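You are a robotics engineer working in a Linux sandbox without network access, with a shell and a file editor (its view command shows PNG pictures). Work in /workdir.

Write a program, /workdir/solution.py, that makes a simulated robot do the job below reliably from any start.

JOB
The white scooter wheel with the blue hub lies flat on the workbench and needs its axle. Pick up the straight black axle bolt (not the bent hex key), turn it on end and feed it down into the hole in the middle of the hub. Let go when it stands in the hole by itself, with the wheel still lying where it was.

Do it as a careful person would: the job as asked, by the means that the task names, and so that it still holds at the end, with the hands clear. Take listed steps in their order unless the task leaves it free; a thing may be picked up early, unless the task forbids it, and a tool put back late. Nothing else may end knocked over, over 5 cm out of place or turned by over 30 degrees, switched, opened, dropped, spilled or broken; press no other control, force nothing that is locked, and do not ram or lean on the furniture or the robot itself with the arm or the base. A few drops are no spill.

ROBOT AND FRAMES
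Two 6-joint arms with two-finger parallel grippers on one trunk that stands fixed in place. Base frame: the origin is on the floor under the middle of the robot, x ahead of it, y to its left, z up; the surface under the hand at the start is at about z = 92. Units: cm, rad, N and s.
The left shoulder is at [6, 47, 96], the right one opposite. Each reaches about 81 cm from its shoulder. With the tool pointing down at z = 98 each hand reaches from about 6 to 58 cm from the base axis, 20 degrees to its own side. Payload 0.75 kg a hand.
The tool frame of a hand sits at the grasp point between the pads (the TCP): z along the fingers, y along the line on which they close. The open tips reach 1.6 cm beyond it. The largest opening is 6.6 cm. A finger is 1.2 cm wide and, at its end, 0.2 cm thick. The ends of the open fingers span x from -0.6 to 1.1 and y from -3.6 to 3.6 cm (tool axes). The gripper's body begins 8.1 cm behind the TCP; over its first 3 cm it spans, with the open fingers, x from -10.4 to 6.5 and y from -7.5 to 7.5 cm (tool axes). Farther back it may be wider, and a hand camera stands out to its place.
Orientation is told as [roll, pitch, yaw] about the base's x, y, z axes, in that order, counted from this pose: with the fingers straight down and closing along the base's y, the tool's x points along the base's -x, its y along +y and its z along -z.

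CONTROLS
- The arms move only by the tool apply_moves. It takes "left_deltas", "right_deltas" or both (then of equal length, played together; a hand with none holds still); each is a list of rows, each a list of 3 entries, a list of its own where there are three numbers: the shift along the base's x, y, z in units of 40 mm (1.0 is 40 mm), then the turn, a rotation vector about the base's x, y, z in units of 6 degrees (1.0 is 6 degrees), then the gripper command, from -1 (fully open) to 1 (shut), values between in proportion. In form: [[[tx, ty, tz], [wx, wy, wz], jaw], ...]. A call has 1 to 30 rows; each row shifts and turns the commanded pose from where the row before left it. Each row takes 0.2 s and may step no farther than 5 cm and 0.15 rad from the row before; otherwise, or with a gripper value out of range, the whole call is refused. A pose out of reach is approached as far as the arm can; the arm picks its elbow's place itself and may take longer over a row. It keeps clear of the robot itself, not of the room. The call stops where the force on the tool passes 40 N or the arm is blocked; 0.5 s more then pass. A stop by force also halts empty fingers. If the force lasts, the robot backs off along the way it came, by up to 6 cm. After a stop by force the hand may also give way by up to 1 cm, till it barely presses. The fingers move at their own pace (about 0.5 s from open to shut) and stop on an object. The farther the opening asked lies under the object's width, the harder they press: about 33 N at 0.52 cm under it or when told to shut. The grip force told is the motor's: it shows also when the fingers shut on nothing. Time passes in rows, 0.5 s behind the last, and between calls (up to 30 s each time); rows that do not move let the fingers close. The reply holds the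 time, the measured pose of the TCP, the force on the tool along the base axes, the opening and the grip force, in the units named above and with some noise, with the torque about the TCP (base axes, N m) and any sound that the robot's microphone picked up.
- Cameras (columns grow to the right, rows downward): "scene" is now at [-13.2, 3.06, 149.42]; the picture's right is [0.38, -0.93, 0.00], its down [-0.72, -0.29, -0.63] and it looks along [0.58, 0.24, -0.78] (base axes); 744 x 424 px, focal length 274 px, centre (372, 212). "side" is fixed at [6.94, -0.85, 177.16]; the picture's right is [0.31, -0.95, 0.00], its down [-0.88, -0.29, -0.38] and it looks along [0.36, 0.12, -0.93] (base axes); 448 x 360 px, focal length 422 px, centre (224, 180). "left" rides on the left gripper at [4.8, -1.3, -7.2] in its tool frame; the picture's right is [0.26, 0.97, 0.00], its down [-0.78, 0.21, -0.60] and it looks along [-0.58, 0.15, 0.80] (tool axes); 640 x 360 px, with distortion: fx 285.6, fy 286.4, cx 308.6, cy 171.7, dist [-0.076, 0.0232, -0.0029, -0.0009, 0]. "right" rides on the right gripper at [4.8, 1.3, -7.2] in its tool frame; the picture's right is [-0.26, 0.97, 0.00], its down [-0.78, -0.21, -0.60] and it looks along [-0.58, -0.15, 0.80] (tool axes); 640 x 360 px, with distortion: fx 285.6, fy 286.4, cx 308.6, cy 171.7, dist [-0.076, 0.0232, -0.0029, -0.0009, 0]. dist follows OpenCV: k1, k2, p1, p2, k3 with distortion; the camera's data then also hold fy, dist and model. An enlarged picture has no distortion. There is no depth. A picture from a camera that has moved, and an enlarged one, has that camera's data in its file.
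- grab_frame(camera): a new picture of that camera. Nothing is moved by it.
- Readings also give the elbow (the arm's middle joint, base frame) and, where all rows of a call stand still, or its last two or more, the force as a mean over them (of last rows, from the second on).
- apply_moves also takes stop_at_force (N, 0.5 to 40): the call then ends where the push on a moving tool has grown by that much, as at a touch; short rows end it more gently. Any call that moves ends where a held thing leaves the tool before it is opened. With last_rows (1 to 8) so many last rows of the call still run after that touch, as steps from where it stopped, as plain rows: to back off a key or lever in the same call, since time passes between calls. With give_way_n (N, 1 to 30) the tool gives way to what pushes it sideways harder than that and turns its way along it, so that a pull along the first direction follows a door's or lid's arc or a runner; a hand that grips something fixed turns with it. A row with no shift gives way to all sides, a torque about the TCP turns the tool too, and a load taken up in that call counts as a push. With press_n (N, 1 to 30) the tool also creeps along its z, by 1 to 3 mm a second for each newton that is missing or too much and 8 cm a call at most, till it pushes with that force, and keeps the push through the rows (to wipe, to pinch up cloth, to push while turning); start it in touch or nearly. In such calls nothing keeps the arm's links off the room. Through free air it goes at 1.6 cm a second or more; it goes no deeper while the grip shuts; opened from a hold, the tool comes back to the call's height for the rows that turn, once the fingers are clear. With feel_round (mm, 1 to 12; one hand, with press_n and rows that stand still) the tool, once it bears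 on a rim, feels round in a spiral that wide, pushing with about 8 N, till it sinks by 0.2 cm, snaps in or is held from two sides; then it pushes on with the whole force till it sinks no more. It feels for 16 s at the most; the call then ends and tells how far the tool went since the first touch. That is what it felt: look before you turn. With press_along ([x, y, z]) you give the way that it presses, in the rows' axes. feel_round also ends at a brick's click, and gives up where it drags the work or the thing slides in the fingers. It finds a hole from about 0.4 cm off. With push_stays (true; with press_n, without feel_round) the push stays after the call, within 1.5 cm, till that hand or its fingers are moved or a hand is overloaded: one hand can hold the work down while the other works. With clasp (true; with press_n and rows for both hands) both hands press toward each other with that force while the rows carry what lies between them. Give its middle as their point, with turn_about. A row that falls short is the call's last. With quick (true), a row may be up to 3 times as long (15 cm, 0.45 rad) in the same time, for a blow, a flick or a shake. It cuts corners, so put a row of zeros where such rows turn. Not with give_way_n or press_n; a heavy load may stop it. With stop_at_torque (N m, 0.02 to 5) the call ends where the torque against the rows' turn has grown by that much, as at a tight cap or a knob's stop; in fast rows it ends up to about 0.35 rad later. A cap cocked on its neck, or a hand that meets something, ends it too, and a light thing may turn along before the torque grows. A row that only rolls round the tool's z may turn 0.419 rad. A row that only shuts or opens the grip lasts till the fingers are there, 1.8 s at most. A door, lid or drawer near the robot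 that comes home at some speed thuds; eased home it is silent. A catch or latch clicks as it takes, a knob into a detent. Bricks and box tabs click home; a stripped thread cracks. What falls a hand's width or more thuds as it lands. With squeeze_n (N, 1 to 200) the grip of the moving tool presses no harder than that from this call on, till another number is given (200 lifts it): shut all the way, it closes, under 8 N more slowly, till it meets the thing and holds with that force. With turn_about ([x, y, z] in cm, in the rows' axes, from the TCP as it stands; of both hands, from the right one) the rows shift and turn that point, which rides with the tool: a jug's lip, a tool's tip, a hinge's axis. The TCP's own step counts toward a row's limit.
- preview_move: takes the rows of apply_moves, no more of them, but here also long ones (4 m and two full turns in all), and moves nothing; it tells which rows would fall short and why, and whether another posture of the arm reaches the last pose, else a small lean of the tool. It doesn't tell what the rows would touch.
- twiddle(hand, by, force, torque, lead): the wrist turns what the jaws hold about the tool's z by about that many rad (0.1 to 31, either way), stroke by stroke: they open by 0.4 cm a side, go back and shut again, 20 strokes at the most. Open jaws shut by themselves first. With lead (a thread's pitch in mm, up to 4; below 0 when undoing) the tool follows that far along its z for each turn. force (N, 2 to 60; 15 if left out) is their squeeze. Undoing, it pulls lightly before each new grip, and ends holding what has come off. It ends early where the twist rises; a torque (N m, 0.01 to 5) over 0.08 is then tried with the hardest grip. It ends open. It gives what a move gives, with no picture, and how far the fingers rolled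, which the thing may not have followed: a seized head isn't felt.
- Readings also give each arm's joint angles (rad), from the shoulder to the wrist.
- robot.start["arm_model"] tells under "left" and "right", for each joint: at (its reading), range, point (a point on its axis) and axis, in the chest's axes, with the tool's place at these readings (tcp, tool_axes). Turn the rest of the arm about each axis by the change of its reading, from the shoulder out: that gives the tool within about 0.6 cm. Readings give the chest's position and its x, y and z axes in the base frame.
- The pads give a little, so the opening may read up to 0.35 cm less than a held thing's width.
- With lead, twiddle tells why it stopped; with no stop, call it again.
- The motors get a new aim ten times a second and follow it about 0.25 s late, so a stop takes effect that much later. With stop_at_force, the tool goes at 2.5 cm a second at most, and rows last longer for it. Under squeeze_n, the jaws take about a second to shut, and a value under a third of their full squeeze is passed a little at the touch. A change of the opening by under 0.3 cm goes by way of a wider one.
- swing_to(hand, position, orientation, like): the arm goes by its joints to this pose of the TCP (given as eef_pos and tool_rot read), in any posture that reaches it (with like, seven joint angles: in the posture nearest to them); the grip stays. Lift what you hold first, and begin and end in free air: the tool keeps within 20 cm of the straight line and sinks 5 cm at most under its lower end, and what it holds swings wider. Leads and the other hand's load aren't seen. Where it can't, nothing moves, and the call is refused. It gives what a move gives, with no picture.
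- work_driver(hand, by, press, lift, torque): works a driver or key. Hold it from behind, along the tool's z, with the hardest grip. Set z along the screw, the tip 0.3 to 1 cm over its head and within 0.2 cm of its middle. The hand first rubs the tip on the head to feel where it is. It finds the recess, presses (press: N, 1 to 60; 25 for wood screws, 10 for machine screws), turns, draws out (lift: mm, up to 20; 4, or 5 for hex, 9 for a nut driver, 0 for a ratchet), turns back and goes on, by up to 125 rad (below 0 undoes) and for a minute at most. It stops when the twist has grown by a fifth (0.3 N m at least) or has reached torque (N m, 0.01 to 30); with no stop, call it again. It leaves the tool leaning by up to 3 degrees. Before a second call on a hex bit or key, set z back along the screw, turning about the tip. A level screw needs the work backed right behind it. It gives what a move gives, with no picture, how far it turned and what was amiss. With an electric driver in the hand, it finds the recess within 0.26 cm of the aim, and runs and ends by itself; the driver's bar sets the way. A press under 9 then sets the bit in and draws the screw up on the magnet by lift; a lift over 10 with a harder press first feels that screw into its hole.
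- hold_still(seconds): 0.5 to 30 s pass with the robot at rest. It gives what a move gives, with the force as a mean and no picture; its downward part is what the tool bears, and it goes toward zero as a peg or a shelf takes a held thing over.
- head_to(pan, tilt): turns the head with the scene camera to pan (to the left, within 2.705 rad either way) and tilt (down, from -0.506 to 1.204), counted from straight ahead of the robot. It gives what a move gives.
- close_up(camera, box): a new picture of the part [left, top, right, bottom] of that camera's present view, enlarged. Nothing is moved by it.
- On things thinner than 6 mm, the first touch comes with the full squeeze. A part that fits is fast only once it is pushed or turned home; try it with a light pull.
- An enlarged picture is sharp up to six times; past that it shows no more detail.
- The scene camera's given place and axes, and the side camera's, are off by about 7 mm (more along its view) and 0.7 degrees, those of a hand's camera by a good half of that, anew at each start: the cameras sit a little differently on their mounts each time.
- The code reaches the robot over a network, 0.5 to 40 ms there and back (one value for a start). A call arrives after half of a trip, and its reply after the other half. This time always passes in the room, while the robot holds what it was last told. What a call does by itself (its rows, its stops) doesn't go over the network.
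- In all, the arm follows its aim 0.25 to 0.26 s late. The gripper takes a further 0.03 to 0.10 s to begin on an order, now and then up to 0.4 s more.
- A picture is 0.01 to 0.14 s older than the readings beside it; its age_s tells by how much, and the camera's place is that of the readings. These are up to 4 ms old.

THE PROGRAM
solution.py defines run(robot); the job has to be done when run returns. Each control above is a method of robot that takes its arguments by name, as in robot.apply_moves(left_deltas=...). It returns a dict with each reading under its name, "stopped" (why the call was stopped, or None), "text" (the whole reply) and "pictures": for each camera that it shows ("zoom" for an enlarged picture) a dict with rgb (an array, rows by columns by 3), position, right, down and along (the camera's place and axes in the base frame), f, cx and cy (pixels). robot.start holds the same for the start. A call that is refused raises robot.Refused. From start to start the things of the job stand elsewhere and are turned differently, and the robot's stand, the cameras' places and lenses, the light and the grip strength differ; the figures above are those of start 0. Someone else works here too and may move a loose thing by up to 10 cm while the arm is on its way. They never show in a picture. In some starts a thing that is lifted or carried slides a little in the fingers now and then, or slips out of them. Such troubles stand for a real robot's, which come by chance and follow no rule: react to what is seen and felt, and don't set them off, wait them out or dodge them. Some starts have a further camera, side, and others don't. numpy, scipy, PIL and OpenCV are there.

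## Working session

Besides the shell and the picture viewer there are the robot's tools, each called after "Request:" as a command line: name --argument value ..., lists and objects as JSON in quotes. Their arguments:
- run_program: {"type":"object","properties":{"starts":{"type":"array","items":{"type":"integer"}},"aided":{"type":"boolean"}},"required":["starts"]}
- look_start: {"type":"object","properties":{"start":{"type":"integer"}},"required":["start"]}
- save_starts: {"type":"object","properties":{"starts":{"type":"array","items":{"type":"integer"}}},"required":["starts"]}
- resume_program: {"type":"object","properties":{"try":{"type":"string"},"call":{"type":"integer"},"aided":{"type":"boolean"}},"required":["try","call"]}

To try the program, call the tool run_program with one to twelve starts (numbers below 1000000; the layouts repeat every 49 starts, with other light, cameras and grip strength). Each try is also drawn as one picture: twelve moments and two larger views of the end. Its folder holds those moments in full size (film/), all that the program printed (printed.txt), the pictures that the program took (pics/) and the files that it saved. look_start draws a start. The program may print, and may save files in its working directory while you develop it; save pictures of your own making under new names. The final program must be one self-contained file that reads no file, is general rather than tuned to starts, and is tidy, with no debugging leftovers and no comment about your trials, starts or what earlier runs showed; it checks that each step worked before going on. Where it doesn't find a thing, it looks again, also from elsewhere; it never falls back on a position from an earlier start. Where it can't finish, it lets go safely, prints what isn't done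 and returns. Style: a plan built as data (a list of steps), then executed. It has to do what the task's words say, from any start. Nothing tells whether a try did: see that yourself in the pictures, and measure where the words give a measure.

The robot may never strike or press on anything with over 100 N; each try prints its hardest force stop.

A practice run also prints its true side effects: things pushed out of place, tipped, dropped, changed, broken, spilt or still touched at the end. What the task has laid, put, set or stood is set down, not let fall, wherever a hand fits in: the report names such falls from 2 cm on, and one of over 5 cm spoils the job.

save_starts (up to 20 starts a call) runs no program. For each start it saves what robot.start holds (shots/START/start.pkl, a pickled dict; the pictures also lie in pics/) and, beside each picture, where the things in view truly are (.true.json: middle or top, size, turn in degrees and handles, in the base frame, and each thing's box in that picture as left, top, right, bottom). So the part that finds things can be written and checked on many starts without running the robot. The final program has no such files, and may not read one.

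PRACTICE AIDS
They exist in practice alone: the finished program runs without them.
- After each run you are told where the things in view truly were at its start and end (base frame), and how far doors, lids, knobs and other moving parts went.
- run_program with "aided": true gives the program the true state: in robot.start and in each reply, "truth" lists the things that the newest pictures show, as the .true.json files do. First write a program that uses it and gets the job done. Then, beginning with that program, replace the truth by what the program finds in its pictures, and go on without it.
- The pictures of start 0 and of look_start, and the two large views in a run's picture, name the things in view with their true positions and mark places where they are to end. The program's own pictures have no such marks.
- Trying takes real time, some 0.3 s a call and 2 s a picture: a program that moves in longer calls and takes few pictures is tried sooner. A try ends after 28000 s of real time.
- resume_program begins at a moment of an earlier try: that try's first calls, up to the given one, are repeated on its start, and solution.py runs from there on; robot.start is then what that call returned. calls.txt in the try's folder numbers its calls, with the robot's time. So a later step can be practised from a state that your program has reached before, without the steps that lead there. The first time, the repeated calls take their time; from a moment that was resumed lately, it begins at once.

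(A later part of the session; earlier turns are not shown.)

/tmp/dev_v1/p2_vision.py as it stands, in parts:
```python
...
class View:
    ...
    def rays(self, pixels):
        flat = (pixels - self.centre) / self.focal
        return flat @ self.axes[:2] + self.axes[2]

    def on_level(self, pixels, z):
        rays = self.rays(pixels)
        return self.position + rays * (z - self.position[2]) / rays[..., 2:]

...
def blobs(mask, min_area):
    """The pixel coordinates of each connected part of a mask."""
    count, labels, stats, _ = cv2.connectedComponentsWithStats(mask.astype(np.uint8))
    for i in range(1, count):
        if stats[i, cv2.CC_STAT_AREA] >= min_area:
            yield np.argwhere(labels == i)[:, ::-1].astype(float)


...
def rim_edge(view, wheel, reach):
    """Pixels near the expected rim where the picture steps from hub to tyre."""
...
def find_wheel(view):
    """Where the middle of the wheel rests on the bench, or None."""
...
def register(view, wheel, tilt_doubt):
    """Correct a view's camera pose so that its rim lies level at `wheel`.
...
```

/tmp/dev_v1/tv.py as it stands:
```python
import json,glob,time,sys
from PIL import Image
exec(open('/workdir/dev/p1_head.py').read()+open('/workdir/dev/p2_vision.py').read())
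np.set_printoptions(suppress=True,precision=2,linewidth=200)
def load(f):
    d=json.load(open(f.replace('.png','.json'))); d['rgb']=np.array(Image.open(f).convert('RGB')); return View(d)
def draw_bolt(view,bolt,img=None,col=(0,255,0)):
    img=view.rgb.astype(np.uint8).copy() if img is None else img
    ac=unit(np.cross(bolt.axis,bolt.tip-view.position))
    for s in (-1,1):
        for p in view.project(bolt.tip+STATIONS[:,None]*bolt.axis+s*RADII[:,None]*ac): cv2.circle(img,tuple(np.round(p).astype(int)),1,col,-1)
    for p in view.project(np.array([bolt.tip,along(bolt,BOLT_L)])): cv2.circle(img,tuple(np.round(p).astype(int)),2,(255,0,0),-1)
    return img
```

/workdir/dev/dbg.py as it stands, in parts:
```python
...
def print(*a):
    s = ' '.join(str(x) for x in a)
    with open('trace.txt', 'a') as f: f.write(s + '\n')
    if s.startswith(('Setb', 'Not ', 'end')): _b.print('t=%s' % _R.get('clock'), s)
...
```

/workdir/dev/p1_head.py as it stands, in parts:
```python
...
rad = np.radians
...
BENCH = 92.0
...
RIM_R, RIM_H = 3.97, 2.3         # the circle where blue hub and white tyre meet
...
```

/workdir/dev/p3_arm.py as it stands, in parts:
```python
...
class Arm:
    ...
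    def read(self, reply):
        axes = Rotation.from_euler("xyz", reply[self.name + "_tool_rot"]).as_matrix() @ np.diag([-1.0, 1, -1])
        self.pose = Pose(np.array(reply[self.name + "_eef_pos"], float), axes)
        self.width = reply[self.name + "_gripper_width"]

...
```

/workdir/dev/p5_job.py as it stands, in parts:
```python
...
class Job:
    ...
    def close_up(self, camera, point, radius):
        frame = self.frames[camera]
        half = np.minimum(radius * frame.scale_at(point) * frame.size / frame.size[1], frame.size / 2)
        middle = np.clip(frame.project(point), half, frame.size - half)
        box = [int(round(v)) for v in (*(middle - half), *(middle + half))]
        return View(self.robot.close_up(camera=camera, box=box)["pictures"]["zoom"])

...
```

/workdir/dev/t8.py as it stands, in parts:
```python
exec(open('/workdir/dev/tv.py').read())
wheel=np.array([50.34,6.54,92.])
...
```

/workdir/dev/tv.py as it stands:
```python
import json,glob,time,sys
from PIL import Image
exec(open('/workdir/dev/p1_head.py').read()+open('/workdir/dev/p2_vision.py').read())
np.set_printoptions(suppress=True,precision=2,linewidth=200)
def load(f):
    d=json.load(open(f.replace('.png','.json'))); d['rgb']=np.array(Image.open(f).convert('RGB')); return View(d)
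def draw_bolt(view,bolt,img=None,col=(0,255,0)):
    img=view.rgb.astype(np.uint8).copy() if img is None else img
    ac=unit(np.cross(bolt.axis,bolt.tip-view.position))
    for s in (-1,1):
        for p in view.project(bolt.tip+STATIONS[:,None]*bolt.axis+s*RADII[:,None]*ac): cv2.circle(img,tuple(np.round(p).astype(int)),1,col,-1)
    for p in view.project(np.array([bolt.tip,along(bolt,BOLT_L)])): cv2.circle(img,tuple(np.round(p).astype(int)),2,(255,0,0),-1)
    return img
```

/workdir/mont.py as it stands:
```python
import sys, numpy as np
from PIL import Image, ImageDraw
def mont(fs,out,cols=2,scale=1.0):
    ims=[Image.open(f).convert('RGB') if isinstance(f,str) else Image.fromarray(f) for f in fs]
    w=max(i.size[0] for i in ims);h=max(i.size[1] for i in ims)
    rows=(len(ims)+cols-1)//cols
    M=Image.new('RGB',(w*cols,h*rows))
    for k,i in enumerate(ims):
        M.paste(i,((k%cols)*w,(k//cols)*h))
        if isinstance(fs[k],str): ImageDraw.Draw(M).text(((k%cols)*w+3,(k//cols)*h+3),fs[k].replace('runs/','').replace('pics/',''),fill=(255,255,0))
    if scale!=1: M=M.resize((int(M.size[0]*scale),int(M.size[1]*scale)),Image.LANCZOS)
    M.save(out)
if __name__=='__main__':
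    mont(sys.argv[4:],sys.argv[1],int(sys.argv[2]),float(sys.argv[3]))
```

View /tmp/m.png

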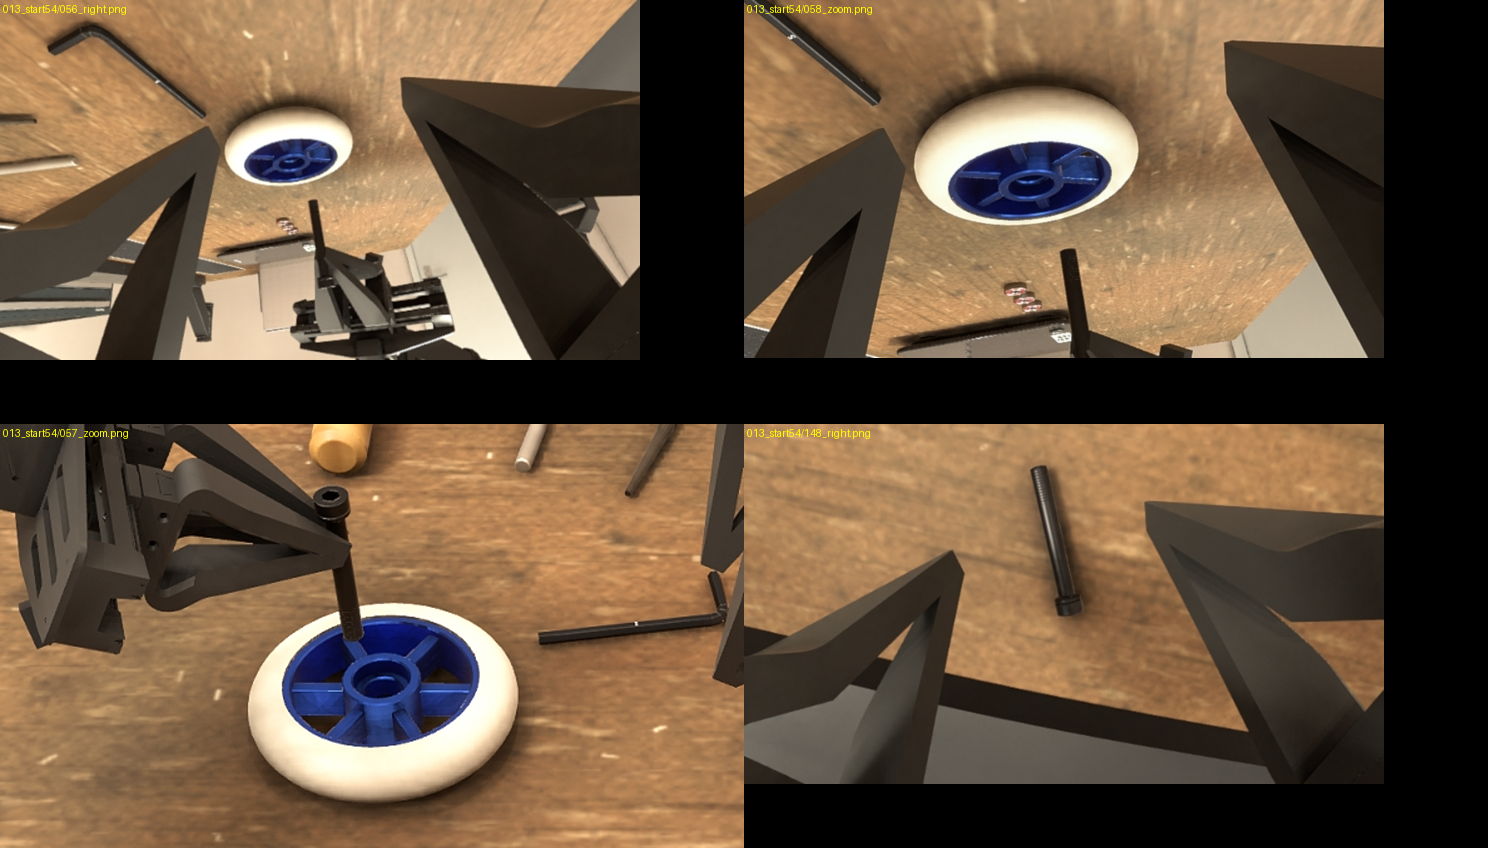

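```bash
cd /workdir && cat > /tmp/a.py <<'EOF'
exec(open('/workdir/dev/tv.py').read())
view=load('/workdir/runs/013_start54/pics/058_zoom.png')
red, green, blue = np.moveaxis(cv2.GaussianBlur(view.rgb, (0, 0), 0.8), 2, 0)
hub = cv2.morphologyEx(((blue > 1.4 * red + 8) & (blue > 1.15 * green)).astype(np.uint8), cv2.MORPH_CLOSE, np.ones((3, 3), np.uint8))
for pixels in blobs(hub,40):
    flat = view.on_level(pixels, BENCH + RIM_H)[:, :2]
    middle, radius = cv2.minEnclosingCircle(flat.astype(np.float32))
    print(len(pixels),view.rays(pixels)[:,2].max(),middle,radius/RIM_R,len(rim_edge(view,np.array([*middle,BENCH]),1.2)))
print(find_wheel(view),view.position)
print(register(view,np.array([48.58,12.91,92]),rad(6)))
# statistics over all hand close-ups
rows=[]
for f in sorted(glob.glob('/workdir/runs/01[0-3]_*/pics/*_zoom.png')):
    d=json.load(open(f.replace('.png','.json')))
    if d['position'][2]>130: continue
    view=load(f)
    red, green, blue = np.moveaxis(cv2.GaussianBlur(view.rgb, (0, 0), 0.8), 2, 0)
    hub = cv2.morphologyEx(((blue > 1.4 * red + 8) & (blue > 1.15 * green)).astype(np.uint8), cv2.MORPH_CLOSE, np.ones((3, 3), np.uint8))
    pixels=max(blobs(hub,40),key=len)
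    flat = view.on_level(pixels, BENCH + RIM_H)[:, :2]
    middle, radius = cv2.minEnclosingCircle(flat.astype(np.float32))
    rows.append((f.split('/')[3],view.rays(pixels)[:,2].max(),radius/RIM_R,len(rim_edge(view,np.array([*middle,BENCH]),1.2)),view.position[2]))
seen=set()
for r in rows:
    if r[0] not in seen: seen.add(r[0]); print('%s %.2f %.2f %d %.1f'%r,end=' | ')
EOF
python3 /tmp/a.py
```

```text
8986 -0.32490659736105554 (51.402835845947266, 19.045303344726562) 1.46497503035615 45
None [ 46.25  -9.57 106.27]
NoneTraceback (most recent call last):
  File "/tmp/a.py", line 19, in <module>
    pixels=max(blobs(hub,40),key=len)
ValueError: max() iterable argument is empty
```

```bash
cd /workdir && grep -n -B22 -A8 'force on the tool passed' runs/013_start52/trace.txt | head -50 | cut -c1-250; echo; grep -v '^      \.' runs/013_start52/trace.txt | head -42 | cut -c1-220
```

```text
85-      . 46 right 1 P([41.19 -2.86 94.2 ] [-20.4  64.7   0.3]) aim- [-0.19  0.14 -0.81] w 0.58 F [0.6, -0.6, 5.1] ([41.4, -3.1, 92.6], -23.0, 2)
86-      . 47 right 1 P([41.18 -2.85 94.17] [-20.4  64.9   0.2]) aim- [ 0.05  0.39 -0.55] w 0.58 F [-12.1, -21.6, 0.8] ([41.4, -3.1, 92.6], -23.0, 2)
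87-      . 48 right 1 P([41.21 -2.81 94.17] [-20.3  64.8   0.3]) aim- [ 0.27  0.46 -0.71] w 0.58 F [-13.6, -21.7, 4.0] ([41.4, -3.1, 92.6], -23.0, 2)
88-      . 49 right 1 P([41.3  -2.7  94.16] [-20.2  64.7   0.5]) aim- [ 0.25  0.32 -0.9 ] w 0.58 F [-4.0, -3.6, 9.2] ([41.5, -2.9, 92.6], -23.0, 2)
89-      . 50 right 1 P([41.3  -2.72 94.16] [-20.2  64.3   0.7]) aim- [ 0.01 -0.19 -1.53] w 0.58 F [6.9, 12.4, 14.3] ([41.5, -2.9, 92.6], -23.0, 2)
90-      . 51 right 1 P([41.23 -2.92 94.14] [-20.4  64.9  -0. ]) aim- [ 0.25  0.07 -1.32] w 0.58 F [-12.1, -19.3, 3.9] ([41.4, -3.2, 92.6], -23.0, 2)
91-      . 52 right 1 P([41.22 -2.93 94.15] [-20.5  64.6   0.1]) aim- [-0.22  0.21 -0.76] w 0.58 F [14.0, 23.6, 15.5] ([41.4, -3.2, 92.6], -23.0, 2)
92-      . 53 right 3 P([41.17 -2.69 94.19] [-20.1  64.4   0.6]) aim- [-0.17 -0.03 -0.8 ] w 2.66 F [9.9, 16.5, 10.0] 
93-[53 t=72.7] park right
94-      . 54 right 4 P([ 40.76  -2.92 102.49] [-20.   65.6  -0.1]) aim- [0.28 0.28 0.09] w 2.79 F [-15.5, -28.3, -11.9] 
95-     go right P([ 41.17  -2.69 103.  ] [-20.1  64.4   0.6]) miss [-0.41 -0.23 -0.51] [-0.3  1.4  0.1] calls 1 w 2.79
96-      . 55 right 17 P([ 26.48 -40.05 118.46] [ 0.5 89.1  1.2]) aim- [-0.26  0.03 -0.02] w 6.58 F [0.1, 1.5, -10.2] 
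97-     go right P([ 26. -40. 116.] [-0. 90.  0.]) miss [ 0.48 -0.05  2.46] [ 1.2 -0.9  0.5] calls 1 w 6.58
98-[55 t=78.2] find_bolt_again left
99-[55 t=78.2] survey 
100-    58 fit_lying_bolt  -> B(mid [ 63.01 -51.05  92.55] tip [ 62.66 -54.43  92.43] az -95.9 lean 88.0) 0.46 | true (([41.3, -3.5, 92.5], -23.0, 30), [55.0, 22.0, 93.2])
101-    58 fit_lying_bolt  -> B(mid [43.67 -3.82 92.55] tip [46.83 -5.07 92.43] az -21.6 lean 88.0) 0.60 | true (([41.3, -3.5, 92.5], -23.0, 30), [55.0, 22.0, 93.2])
102-    59 fit_lying_bolt  -> B(mid [43.67 -3.85 92.55] tip [46.82 -5.12 92.43] az -21.9 lean 88.0) 0.59 | true (([41.3, -3.5, 92.5], -23.0, 30), [55.0, 22.0, 93.2])
103-    59 dark_width  -> 1.00 | true 
104-    59 dark_width  -> 1.34 | true 
105-[59 t=79.2] aim_at_bolt left G(0,116,0,0)
106-      . 61 left 36 P([42.79 -3.88 95.71] [158.1 113.6  -2.3]) aim- [ 0.02 -0.4   0.62] w 6.59 F [-17.9, 31.4, -7.7] 
107:    !! 62 stopped in row 2 (left hand): the force on the tool passed its limit at 40 N (the readings are from after the stop); the commanded pose is now the measured one ['stops so far: 1, the hardest at 40 N', 'stopped in row 2 (left hand): the 
108-      . 62 left 1 P([43.06 -3.89 97.1 ] [157.9 115.   -0.7]) aim- [0. 0. 0.] w 6.59 F [-17.6, 30.6, -8.4] 
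109:Setback: the left arm's move ended early: stopped in row 2 (left hand): the force on the tool passed its limit at 40 N (the readings are from after the stop); the commanded pose is now the measured one.
110-[62 t=91.2] park left
111-    !! 63 None ['stops so far: 1, the hardest at 40 N']
112-      . 63 left 3 P([ 42.32  -2.51 101.48] [158.2 114.2  -1.6]) aim- [-0.33  0.29  2.82] w 6.59 F [2.5, -4.6, -6.4] 
113-    !! 64 None ['stops so far: 1, the hardest at 40 N']
114-      . 64 left 1 P([ 42.    -2.23 102.78] [157.9 114.1  -1.3]) aim- [-0.33  0.37  2.53] w 6.59 F [-1.7, 4.8, -9.8] 
115-     go left P([ 42.1   -2.32 103.  ] [157.9 115.   -0.7]) miss [-0.1   0.09 -0.22] [0.9 0.6 0. ] calls 2 w 6.59
116-    !! 65 None ['stops so far: 1, the hardest at 40 N']
117-    !! 66 None ['stops so far: 1, the hardest at 40 N']

[None t=None] park left
     go left P([ 26.  40. 116.] [-0. 90.  0.]) miss [-0.32  0.18  0.4 ] [-0.6 -0.2 -0. ] calls 1 w 6.59
[1 t=2.5] park right
     go right P([ 26. -40. 116.] [-0. 90.  0.]) miss [-0.2  -0.15  0.54] [ 0.7 -0.3  0.1] calls 1 w 6.6
[2 t=5.6] survey 
    5 fit_lying_bolt  -> B(mid [ 63.01 -51.04  92.55] tip [ 62.67 -54.42  92.43] az -95.8 lean 88.0) 0.46 | true (([49.8, -3.8, 92.6], 52.0, 1), [55.0, 22.0, 93.2])
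    5 fit_lying_bolt  -> B(mid [52.37 -4.15 92.55] tip [54.38 -1.41 92.43] az 53.7 lean 88.0) 0.63 | true (([49.8, -3.8, 92.6], 52.0, 1), [55.0, 22.0, 93.2])
    6 fit_lying_bolt  -> B(mid [52.39 -4.14 92.55] tip [54.38 -1.39 92.43] az 54.2 lean 88.0) 0.81 | true (([49.8, -3.8, 92.6], 52.0, 1), [55.0, 22.0, 93.2])
    6 dark_width  -> 0.96 | true 
    6 dark_width  -> 1.38 | true 
[6 t=6.9] plan_job 
[6 t=6.9] aim_at_bolt right G(180,55,0,0)
     go right P([49.52 -8.11 98.22] [54.2 55.   0. ]) miss [ 0.09  0.09 -0.46] [-0.2  0.4  0.1] calls 2 w 6.6
    9 fit_lying_bolt  -> B(mid [47.16 -8.04 94.35] tip [ 45.01 -10.67  94.23] az -129.3 lean 88.0) 0.52 | true (([49.8, -3.8, 92.6], 52.0, 1), [55.0, 22.0, 93.2])
Setback: the bolt is not where it was.
[9 t=16.3] park left
[9 t=16.3] park right
     go right P([ 49.61  -8.02 103.  ] [54.2 55.4  0.2]) miss [ 0.12 -0.14  0.24] [ 0.  -0.2 -0.4] calls 1 w 6.6
     go right P([ 26. -40. 116.] [-0. 90.  0.]) miss [ 0.11 -0.41  0.83] [ 0.3 -2.7 -1.1] calls 1 w 6.6
[11 t=22.3] survey 
    14 fit_lying_bolt  -> B(mid [ 63.02 -51.01  92.55] tip [ 62.68 -54.39  92.43] az -95.8 lean 88.0) 0.47 | true (([49.8, -3.8, 92.6], 52.0, 1), [55.0, 22.0, 93.2])
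    14 fit_lying_bolt  -> B(mid [52.37 -4.16 92.55] tip [54.37 -1.42 92.43] az 53.8 lean 88.0) 0.64 | true (([49.8, -3.8, 92.6], 52.0, 1), [55.0, 22.0, 93.2])
    15 fit_lying_bolt  -> B(mid [52.39 -4.14 92.55] tip [54.38 -1.39 92.43] az 54.1 lean 88.0) 0.81 | true (([49.8, -3.8, 92.6], 52.0, 1), [55.0, 22.0, 93.2])
    15 dark_width  -> 0.94 | true 
    15 dark_width  -> 1.38 | true 
[15 t=23.3] plan_job 
[15 t=23.3] aim_at_bolt right G(180,55,0,0)
     go right P([49.52 -8.11 98.22] [54.1 55.   0. ]) miss [0.14 0.37 0.11] [ 0.1 -0.1  0.5] calls 2 w 6.6
    18 fit_lying_bolt  -> B(mid [46.99 -8.3  94.71] tip [ 44.85 -10.93  94.59] az -129.1 lean 88.0) 0.44 | true (([49.8, -3.8, 92.6], 52.0, 1), [55.0, 22.0, 93.2])
Setback: the bolt is not where it was.
[18 t=31.8] park left
[18 t=31.8] park right
     go right P([ 49.66  -7.74 103.  ] [54.6 54.8  0. ]) miss [ 0.08 -0.11 -0.56] [-0.3  0.2 -0.5] calls 1 w 6.6
     go right P([ 26. -40. 116.] [-0. 90.  0.]) miss [ 0.16 -0.66  0.9 ] [-0.4 -2.3 -1.5] calls 1 w 6.6
[20 t=37.8] survey 
    23 fit_lying_bolt  -> B(mid [ 63.02 -51.04  92.55] tip [ 62.67 -54.42  92.43] az -95.8 lean 88.0) 0.47 | true (([49.8, -3.8, 92.6], 52.0, 1), [55.0, 22.0, 93.2])
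    23 fit_lying_bolt  -> B(mid [52.36 -4.16 92.55] tip [54.37 -1.42 92.43] az 53.8 lean 88.0) 0.64 | true (([49.8, -3.8, 92.6], 52.0, 1), [55.0, 22.0, 93.2])
    24 fit_lying_bolt  -> B(mid [52.4  -4.14 92.55] tip [54.39 -1.39 92.43] az 54.1 lean 88.0) 0.81 | true (([49.8, -3.8, 92.6], 52.0, 1), [55.0, 22.0, 93.2])
    24 dark_width  -> 0.96 | true 
    24 dark_width  -> 1.38 | true 
[24 t=38.8] plan_job 
[24 t=38.8] aim_at_bolt right G(180,65,0,0)
```

```bash
cd /workdir && grep -B6 -A1 'Setback' runs/013_start59/trace.txt | cut -c1-250; echo; grep -B16 -A3 'Setback' runs/013_start61/trace.txt | cut -c1-220
```

```text
      . 59 left 1 P([38.3  -3.85 93.89] [105.3 116.1  -0.1]) aim- [ 0.18 -0.23 -1.1 ] w 2.84 F [8.4, -8.4, 17.9] 
      . 60 left 1 P([38.34 -3.85 93.88] [105.4 116.2  -0.2]) aim- [ 0.18 -0.26 -1.29] w 2.84 F [4.8, -5.9, 17.7] 
      . 61 left 1 P([38.33 -3.84 93.87] [105.5 116.2  -0.2]) aim- [ 0.05 -0.19 -0.68] w 2.84 F [-4.4, 8.2, 7.1] 
      . 62 left 3 P([38.23 -3.89 93.81] [105.5 116.1  -0.1]) aim- [ 0.15 -0.14 -0.62] w 0.64 F [-6.0, 7.8, 3.8] ([38.4, -6.2, 92.5], -77.0, 31)
      . 63 left 3 P([38.44 -4.04 98.64] [105.5 115.4  -0.1]) aim- [-0.1  -0.06  2.39] w 0.0 F [-4.1, 5.0, -8.1] ([37.4, -6.7, 92.6], -70.0, 30)
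     go left P([38.23 -3.89 99.  ] [105.5 116.1  -0.1]) miss [ 0.21 -0.15 -0.36] [0.6 0.2 0. ] calls 1 w 0.0
Setback: the bolt is not between the fingers.
[63 t=72.4] park left
--
      . 120 left 3 P([38.26 -4.1  94.01] [103.4 115.4   0.4]) aim- [ 0.36 -0.44  0.12] w 0.64 F [-14.2, 18.6, -0.5] ([38.4, -6.7, 92.6], -81.0, 22)
      . 121 left 2 P([38.32 -4.34 98.66] [103.1 115.3   0.7]) aim- [ 0.22 -0.04  2.63] w 0.66 F [-3.0, 2.4, -9.0] ([38.4, -4.6, 93.9], -65.0, 54)
     go left P([38.26 -4.1  99.  ] [103.4 115.4   0.4]) miss [ 0.06 -0.24 -0.34] [ 0.   0.4 -0.3] calls 1 w 0.66
[121 t=137.8] turn_on_end left -1.37
    !! 122 stopped in row 2 (left hand): the held thing left the tool; the commanded pose is now the measured one ['stopped in row 2 (left hand): the held thing left the tool; the commanded pose is now the measured one']
      . 122 left 2 P([ 38.45  -4.42 102.92] [103.  115.6   0.4]) aim- [0. 0. 0.] w 0.0 F [12.7, -18.1, 10.1] ([38.5, -4.4, 92.5], -58.0, 30)
Setback: the left arm's move ended early: stopped in row 2 (left hand): the held thing left the tool; the commanded pose is now the measured one.
[122 t=139.0] park left
--
      . 183 left 3 P([38.99 -4.18 93.95] [103.  116.2  -0.2]) aim- [ 0.3  -0.27  0.96] w 0.7 F [6.8, -10.4, 0.5] ([39.2, -6.5, 92.6], -80.0, 30)
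      . 184 left 3 P([39.11 -4.07 98.11] [103.1 115.2   0. ]) aim- [ 0.16 -0.33  2.33] w 0.7 F [-1.2, 0.9, -10.0] ([39.4, -6.4, 96.7], -79.0, 30)
     go left P([38.99 -4.18 99.  ] [103.  116.2  -0.2]) miss [ 0.12  0.11 -0.89] [0.9 0.4 0.2] calls 1 w 0.7
[184 t=210.1] turn_on_end left -1.37
      . 185 left 3 P([ 39.2   -4.18 103.81] [103.  116.   -0.3]) aim- [ 0.07 -0.2  -0.53] w 0.0 F [-18.9, 26.4, -11.8] ([42.2, -4.4, 92.5], -77.0, 82)
     go left P([ 39.11  -4.07 103.18] [103.1 115.2   0. ]) miss [ 0.09 -0.11  0.63] [-0.7 -0.4 -0.1] calls 1 w 0.0
Setback: the bolt is not between the fingers.
[185 t=211.2] park left

    6 fit_lying_bolt  -> B(mid [33.31 -9.54 92.55] tip [29.92 -9.36 92.43] az 177.0 lean 88.0) 0.83 | true (([31.8, -9.7, 92.6], 177.0, 1), [50.0, 7.0, 93.2])
    6 dark_width  -> 0.76 | true 
    6 dark_width  -> 1.16 | true 
[6 t=7.4] plan_job 
[6 t=7.4] aim_at_bolt right G(0,116,0,0)
      . 7 right 15 P([33.07 -9.81 96.94] [ -3.2 115.7  -1.3]) aim- [ 0.14  0.54 -0.21] w 6.61 F [-17.1, -17.2, -5.9] 
      . 8 right 1 P([33.69 -9.48 97.92] [ -3.3 116.1  -0.2]) aim- [ 0.26  0.35 -0.12] w 6.61 F [-18.2, -18.0, -5.7] 
     go right P([33.7  -9.56 98.01] [ -3. 116.   0.]) miss [-0.01  0.08 -0.09] [-0.2  0.1 -0.3] calls 2 w 6.61
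    9 fit_lying_bolt  -> B(mid [40.35 -9.78 92.36] tip [36.96 -9.86 92.24] az -178.5 lean 88.0) 0.75 | true (([40.3, -10.5, 92.5], 178.0, 30), [50.0, 7.0, 93.2])
      . 10 right 3 P([ 39.87 -10.46  97.64] [  1.2 116.5   0.3]) aim- [ 0.3   0.12 -0.11] w 6.61 F [-25.5, -20.9, -7.7] 
     go right P([ 39.99 -10.41  97.82] [  1.5 116.    0. ]) miss [-0.12 -0.05 -0.18] [ 0.2  0.5 -0.3] calls 1 w 6.61
    11 fit_lying_bolt  -> B(mid [ 40.13 -10.31  92.87] tip [ 36.74 -10.41  92.75] az -178.3 lean 88.0) 0.74 | true (([40.3, -10.5, 92.5], 178.0, 30), [50.0, 7.0, 93.2])
    11 dark_width  -> 0.78 | true 
    11 dark_width  -> 1.18 | true 
[11 t=17.4] grip right G(0,116,0,0)
      . 12 right 3 P([ 40.01 -10.53  97.61] [  1.6 116.2   0.1]) aim- [ 0.16  0.19 -0.08] w 2.8 F [-12.6, -11.4, -2.2] 
Setback: the right arm has no way to its next pose.
[12 t=19.7] park left
[12 t=19.7] park right
      . 13 right 3 P([ 38.97 -11.24 102.52] [  1.2 115.5   1.3]) aim- [-0.23 -0.09  2.  ] w 2.8 F [6.9, 4.9, -5.2] 
```

```bash
cd /workdir && ls runs/013_start52/pics | grep png | head -24 | tr '\n' ' '; d=runs/013_start52/pics; python3 mont.py /tmp/m.png 2 1 $(ls $d/*_right.png | sed -n 2,5p); grep -v '^      \.' runs/013_start52/trace.txt | sed -n 42,56p | cut -c1-220
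```

```text
000_left.png 000_right.png 000_scene.png 000_side.png 005_scene.png 006_zoom.png 007_zoom.png 011_right.png 016_scene.png 017_zoom.png 018_zoom.png 022_right.png 027_scene.png 028_zoom.png 029_zoom.png 033_right.png 035_right.png 068_scene.png 069_zoom.png 070_zoom.png 081_scene.png 082_zoom.png 083_zoom.png 088_left.png [24 t=38.8] aim_at_bolt right G(180,65,0,0)
     go right P([49.89 -7.6  98.25] [54.1 65.   0. ]) miss [-0.08  0.07 -0.62] [-0.2  0.2  0.3] calls 2 w 6.6
    27 fit_lying_bolt  -> B(mid [49.88 -3.68 91.97] tip [51.82 -0.89 91.85] az 55.3 lean 88.0) 0.61 | true (([49.8, -3.8, 92.6], 52.0, 1), [55.0, 22.0, 93.2])
     go right P([47.45 -7.2  97.67] [55.3 65.   0. ]) miss [ 0.19 -0.01  0.27] [ 0.2 -0.2  0. ] calls 1 w 6.6
    29 fit_lying_bolt  -> B(mid [49.82 -3.7  92.07] tip [51.73 -0.89 91.95] az 55.8 lean 88.0) 0.67 | true (([49.8, -3.8, 92.6], 52.0, 1), [55.0, 22.0, 93.2])
    29 dark_width  -> 0.82 | true 
    29 dark_width  -> 1.24 | true 
[29 t=49.2] grip right G(180,65,0,0)
     go right P([49.51 -4.14 95.27] [55.8 65.   0. ]) miss [-0.14 -0.2   0.01] [ 0.2 -0.1  0. ] calls 1 w 2.76
     go right P([49.51 -4.14 93.87] [55.8 65.   0. ]) miss [ 0.04  0.05 -0.05] [ 0.  -0.1 -0.1] calls 2 w 2.76
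     go right P([49.61 -4.09 99.  ] [55.6 65.3  0.1]) miss [0.32 0.18 0.31] [ 0.1 -0.2  0.1] calls 1 w 0.58
[39 t=59.0] lay_down right P([41.49 -2.81 93.75] [-20.  65.   0.])
     go right P([41.49 -2.81 98.74] [-20.  65.   0.]) miss [-0.29  0.08  0.29] [ 0.2 -2.   0.8] calls 1 w 0.58
     go right P([41.49 -2.81 94.94] [-20.  65.   0.]) miss [-0.21 -0.03 -0.03] [ 0.  -0.2 -0.3] calls 1 w 0.58
[53 t=72.7] park right
```

View /tmp/m.png

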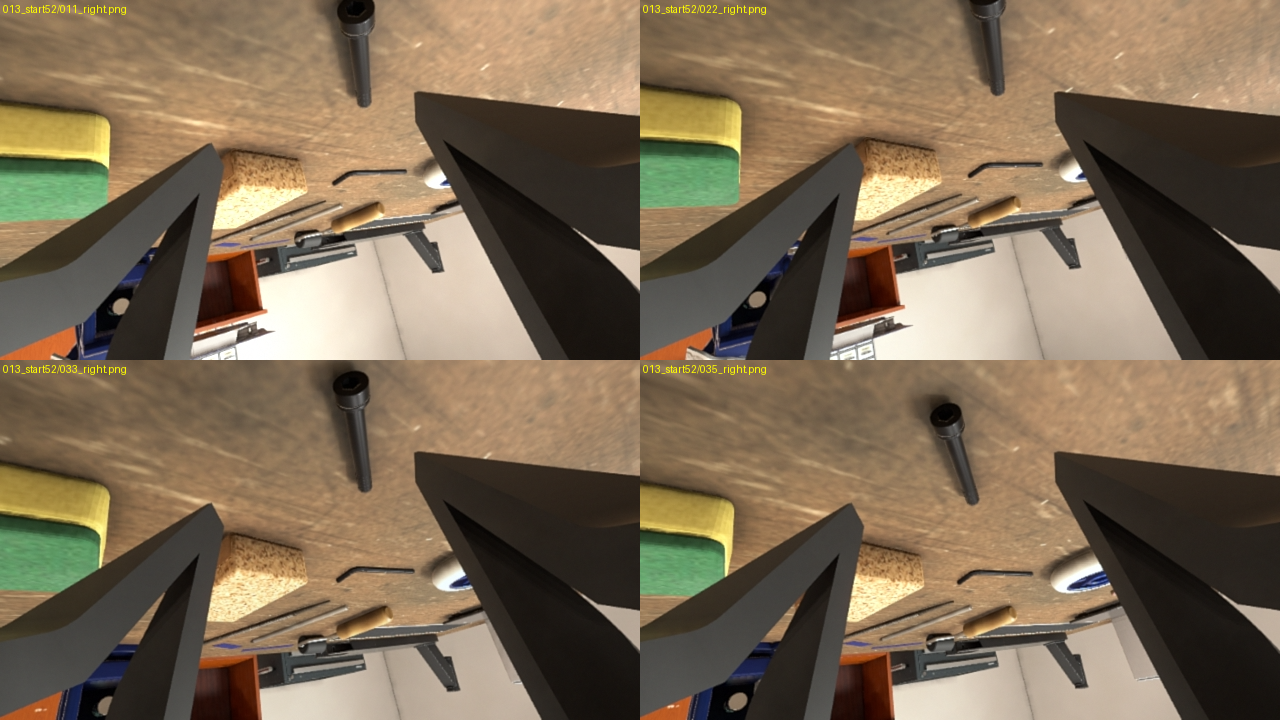

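```bash
cd /workdir && for f in runs/0{09,10,11,13}_*/trace.txt; do awk -v f=$f '/\] grip /{g=$4" "$5; n[g]++} /not between the fingers|left the tool/&&/^S/{print f, g}' $f; done; echo; cat runs/0{09,10,11,13}_*/trace.txt | awk '/\] grip /{print $4, ($5 ~ /^G\(0,116,0/ ? "feed":"relay")}' | sort | uniq -c; sed -n 58,66p runs/013_start59/calls.txt | cut -c1-150; cp solution.py /tmp/sol_013.py
cat > solution.py <<'EOF'
import numpy as np
def run(robot):
    def show(r,tag):
        t=[t for t in r.get('truth',[]) if t['name']=='black axle bolt']
        print(tag,r['clock'],r['left_eef_pos'],r['left_gripper_width'],r['left_finger_force'],[(x['centre'],x['yaw'],x['tilt']) for x in t])
    show(robot.start,'start')
    robot.grab_frame(camera='left'); robot.close_up(camera='left',box=[200,40,440,175])
    robot.close_up(camera='scene',box=[340,190,420,250])
    for i in range(10):
        r=robot.apply_moves(left_deltas=[[[0,0,0.25],[0,0,0],1.0]]); show(r,i)
        if i in (2,4): robot.close_up(camera='left',box=[200,40,440,175])
EOF
```

```text
runs/010_start13/trace.txt left G(0,116,0)
runs/011_start23/trace.txt left G(0,116,0)
runs/011_start23/trace.txt left G(0,116,0)
runs/011_start29/trace.txt left G(0,90,0)
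runs/013_start59/trace.txt left G(0,116,0,0)
runs/013_start59/trace.txt left G(0,116,0,0)
runs/013_start59/trace.txt left G(0,116,0,0)

     35 left feed
      5 left relay
     12 right feed
     24 right relay
58 67.5 s apply_moves
59 68.3 s apply_moves
60 69.0 s apply_moves
61 69.8 s apply_moves
62 71.1 s apply_moves
63 72.4 s apply_moves
64 73.7 s apply_moves
65 74.6 s apply_moves
66 79.2 s apply_movesawk: fatal: cannot open file `runs/009_*/trace.txt' for reading: No such file or directory
cat: 'runs/009_*/trace.txt': No such file or directory
```

Request:
resume_program --try "runs/013_start59" --call 62 --aided true

```text
start 59: the program ran to its end; ended at 78 s after 15 calls; force stops 0; side effects: none; picture: runs/014_start59/film.png
truly, at the start (base frame, cm): black axle bolt middle [47.7, -9.4, 92.6], turned -88.0 degrees; white scooter wheel middle [50.0, 7.0, 93.2], turned -90.0 degrees; sanding block middle [60.0, -18.0, 93.5], turned -5.0 degrees; sponge middle [56.0, -32.0, 93.6]; 5 mm hex key middle [57.0, -3.0, 92.2], turned -80.0 degrees; red wheel bearing middle [56.5, 30.3, 92.3], turned -90.0 degrees; red wheel bearing middle [56.5, 33.9, 92.3], turned -90.0 degrees; red wheel bearing middle [56.5, 37.5, 92.3], turned -90.0 degrees
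truly, at the end (base frame, cm): black axle bolt middle [34.4, -8.6, 92.4], turned -42.0 degrees; white scooter wheel middle [50.0, 7.0, 93.2], turned -90.0 degrees; 5 mm hex key middle [57.0, -3.0, 92.2], turned -80.0 degrees; sanding block middle [60.0, -18.0, 93.5], turned -5.0 degrees; sponge middle [56.0, -32.0, 93.6]; rubber tape roller middle [76.7, 9.7, 93.5], turned -90.0 degrees; red wheel bearing middle [56.5, 30.3, 92.3], turned -90.0 degrees; smooth steel rod middle [78.0, 0.5, 92.4], turned -10.0 degrees; round steel file middle [77.0, -6.5, 92.4], turned -18.0 degrees; heat gun switch middle [62.6, -55.2, 97.2], slid to -0.0 (shut 0.0, open 1.4)
truly, parts that move: parts scale tare button slides from 0 (shut) to 2 (open) mm: -0 at the start, -0 to -0 on the way, -0 at the end; heat gun switch slides from 0 (shut) to 14 (open) mm: -0 at the start, -0 to -0 on the way, -0 at the end; roller drum turns from 0 (shut) to 360 (open) degrees: -0.2 at the start, -0.2 to -0.2 on the way, -0.2 at the end
start 70.9 [38.13, -3.91, 93.8] 0.66 21.7 [([38.3, -6.3, 92.5], -78.0, 31)]
0 71.7 [38.02, -3.67, 93.98] 0.63 22.4 [([38.3, -6.0, 92.7], -78.0, 31)]
1 72.4 [38.13, -3.81, 94.9] 0.63 22.2 [([38.4, -6.1, 93.6], -78.0, 31)]
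2 73.1 [38.09, -3.73, 95.46] 0.63 21.8 [([38.4, -6.1, 94.1], -78.0, 31)]
3 73.8 [38.08, -3.72, 96.06] 0.74 0.0 [([38.4, -6.0, 93.7], -76.0, 54)]
4 74.5 [38.12, -3.77, 97.03] 0.0 15.6 [([34.4, -8.6, 92.4], -42.0, 150)]
5 75.2 [38.17, -3.81, 97.19] 0.0 15.9 [([34.4, -8.6, 92.4], -42.0, 150)]
6 75.9 [38.08, -3.7, 97.46] 0.0 15.9 [([34.4, -8.6, 92.4], -42.0, 150)]
7 76.6 [38.08, -3.72, 98.45] 0.0 16.4 [([34.4, -8.6, 92.4], -42.0, 150)]
8 77.3 [38.09, -3.75, 99.57] 0.0 16.1 [([34.4, -8.6, 92.4], -42.0, 150)]
9 78.1 [38.09, -3.74, 100.85] 0.0 15.5 [([34.4, -8.6, 92.4], -42.0, 150)]
```

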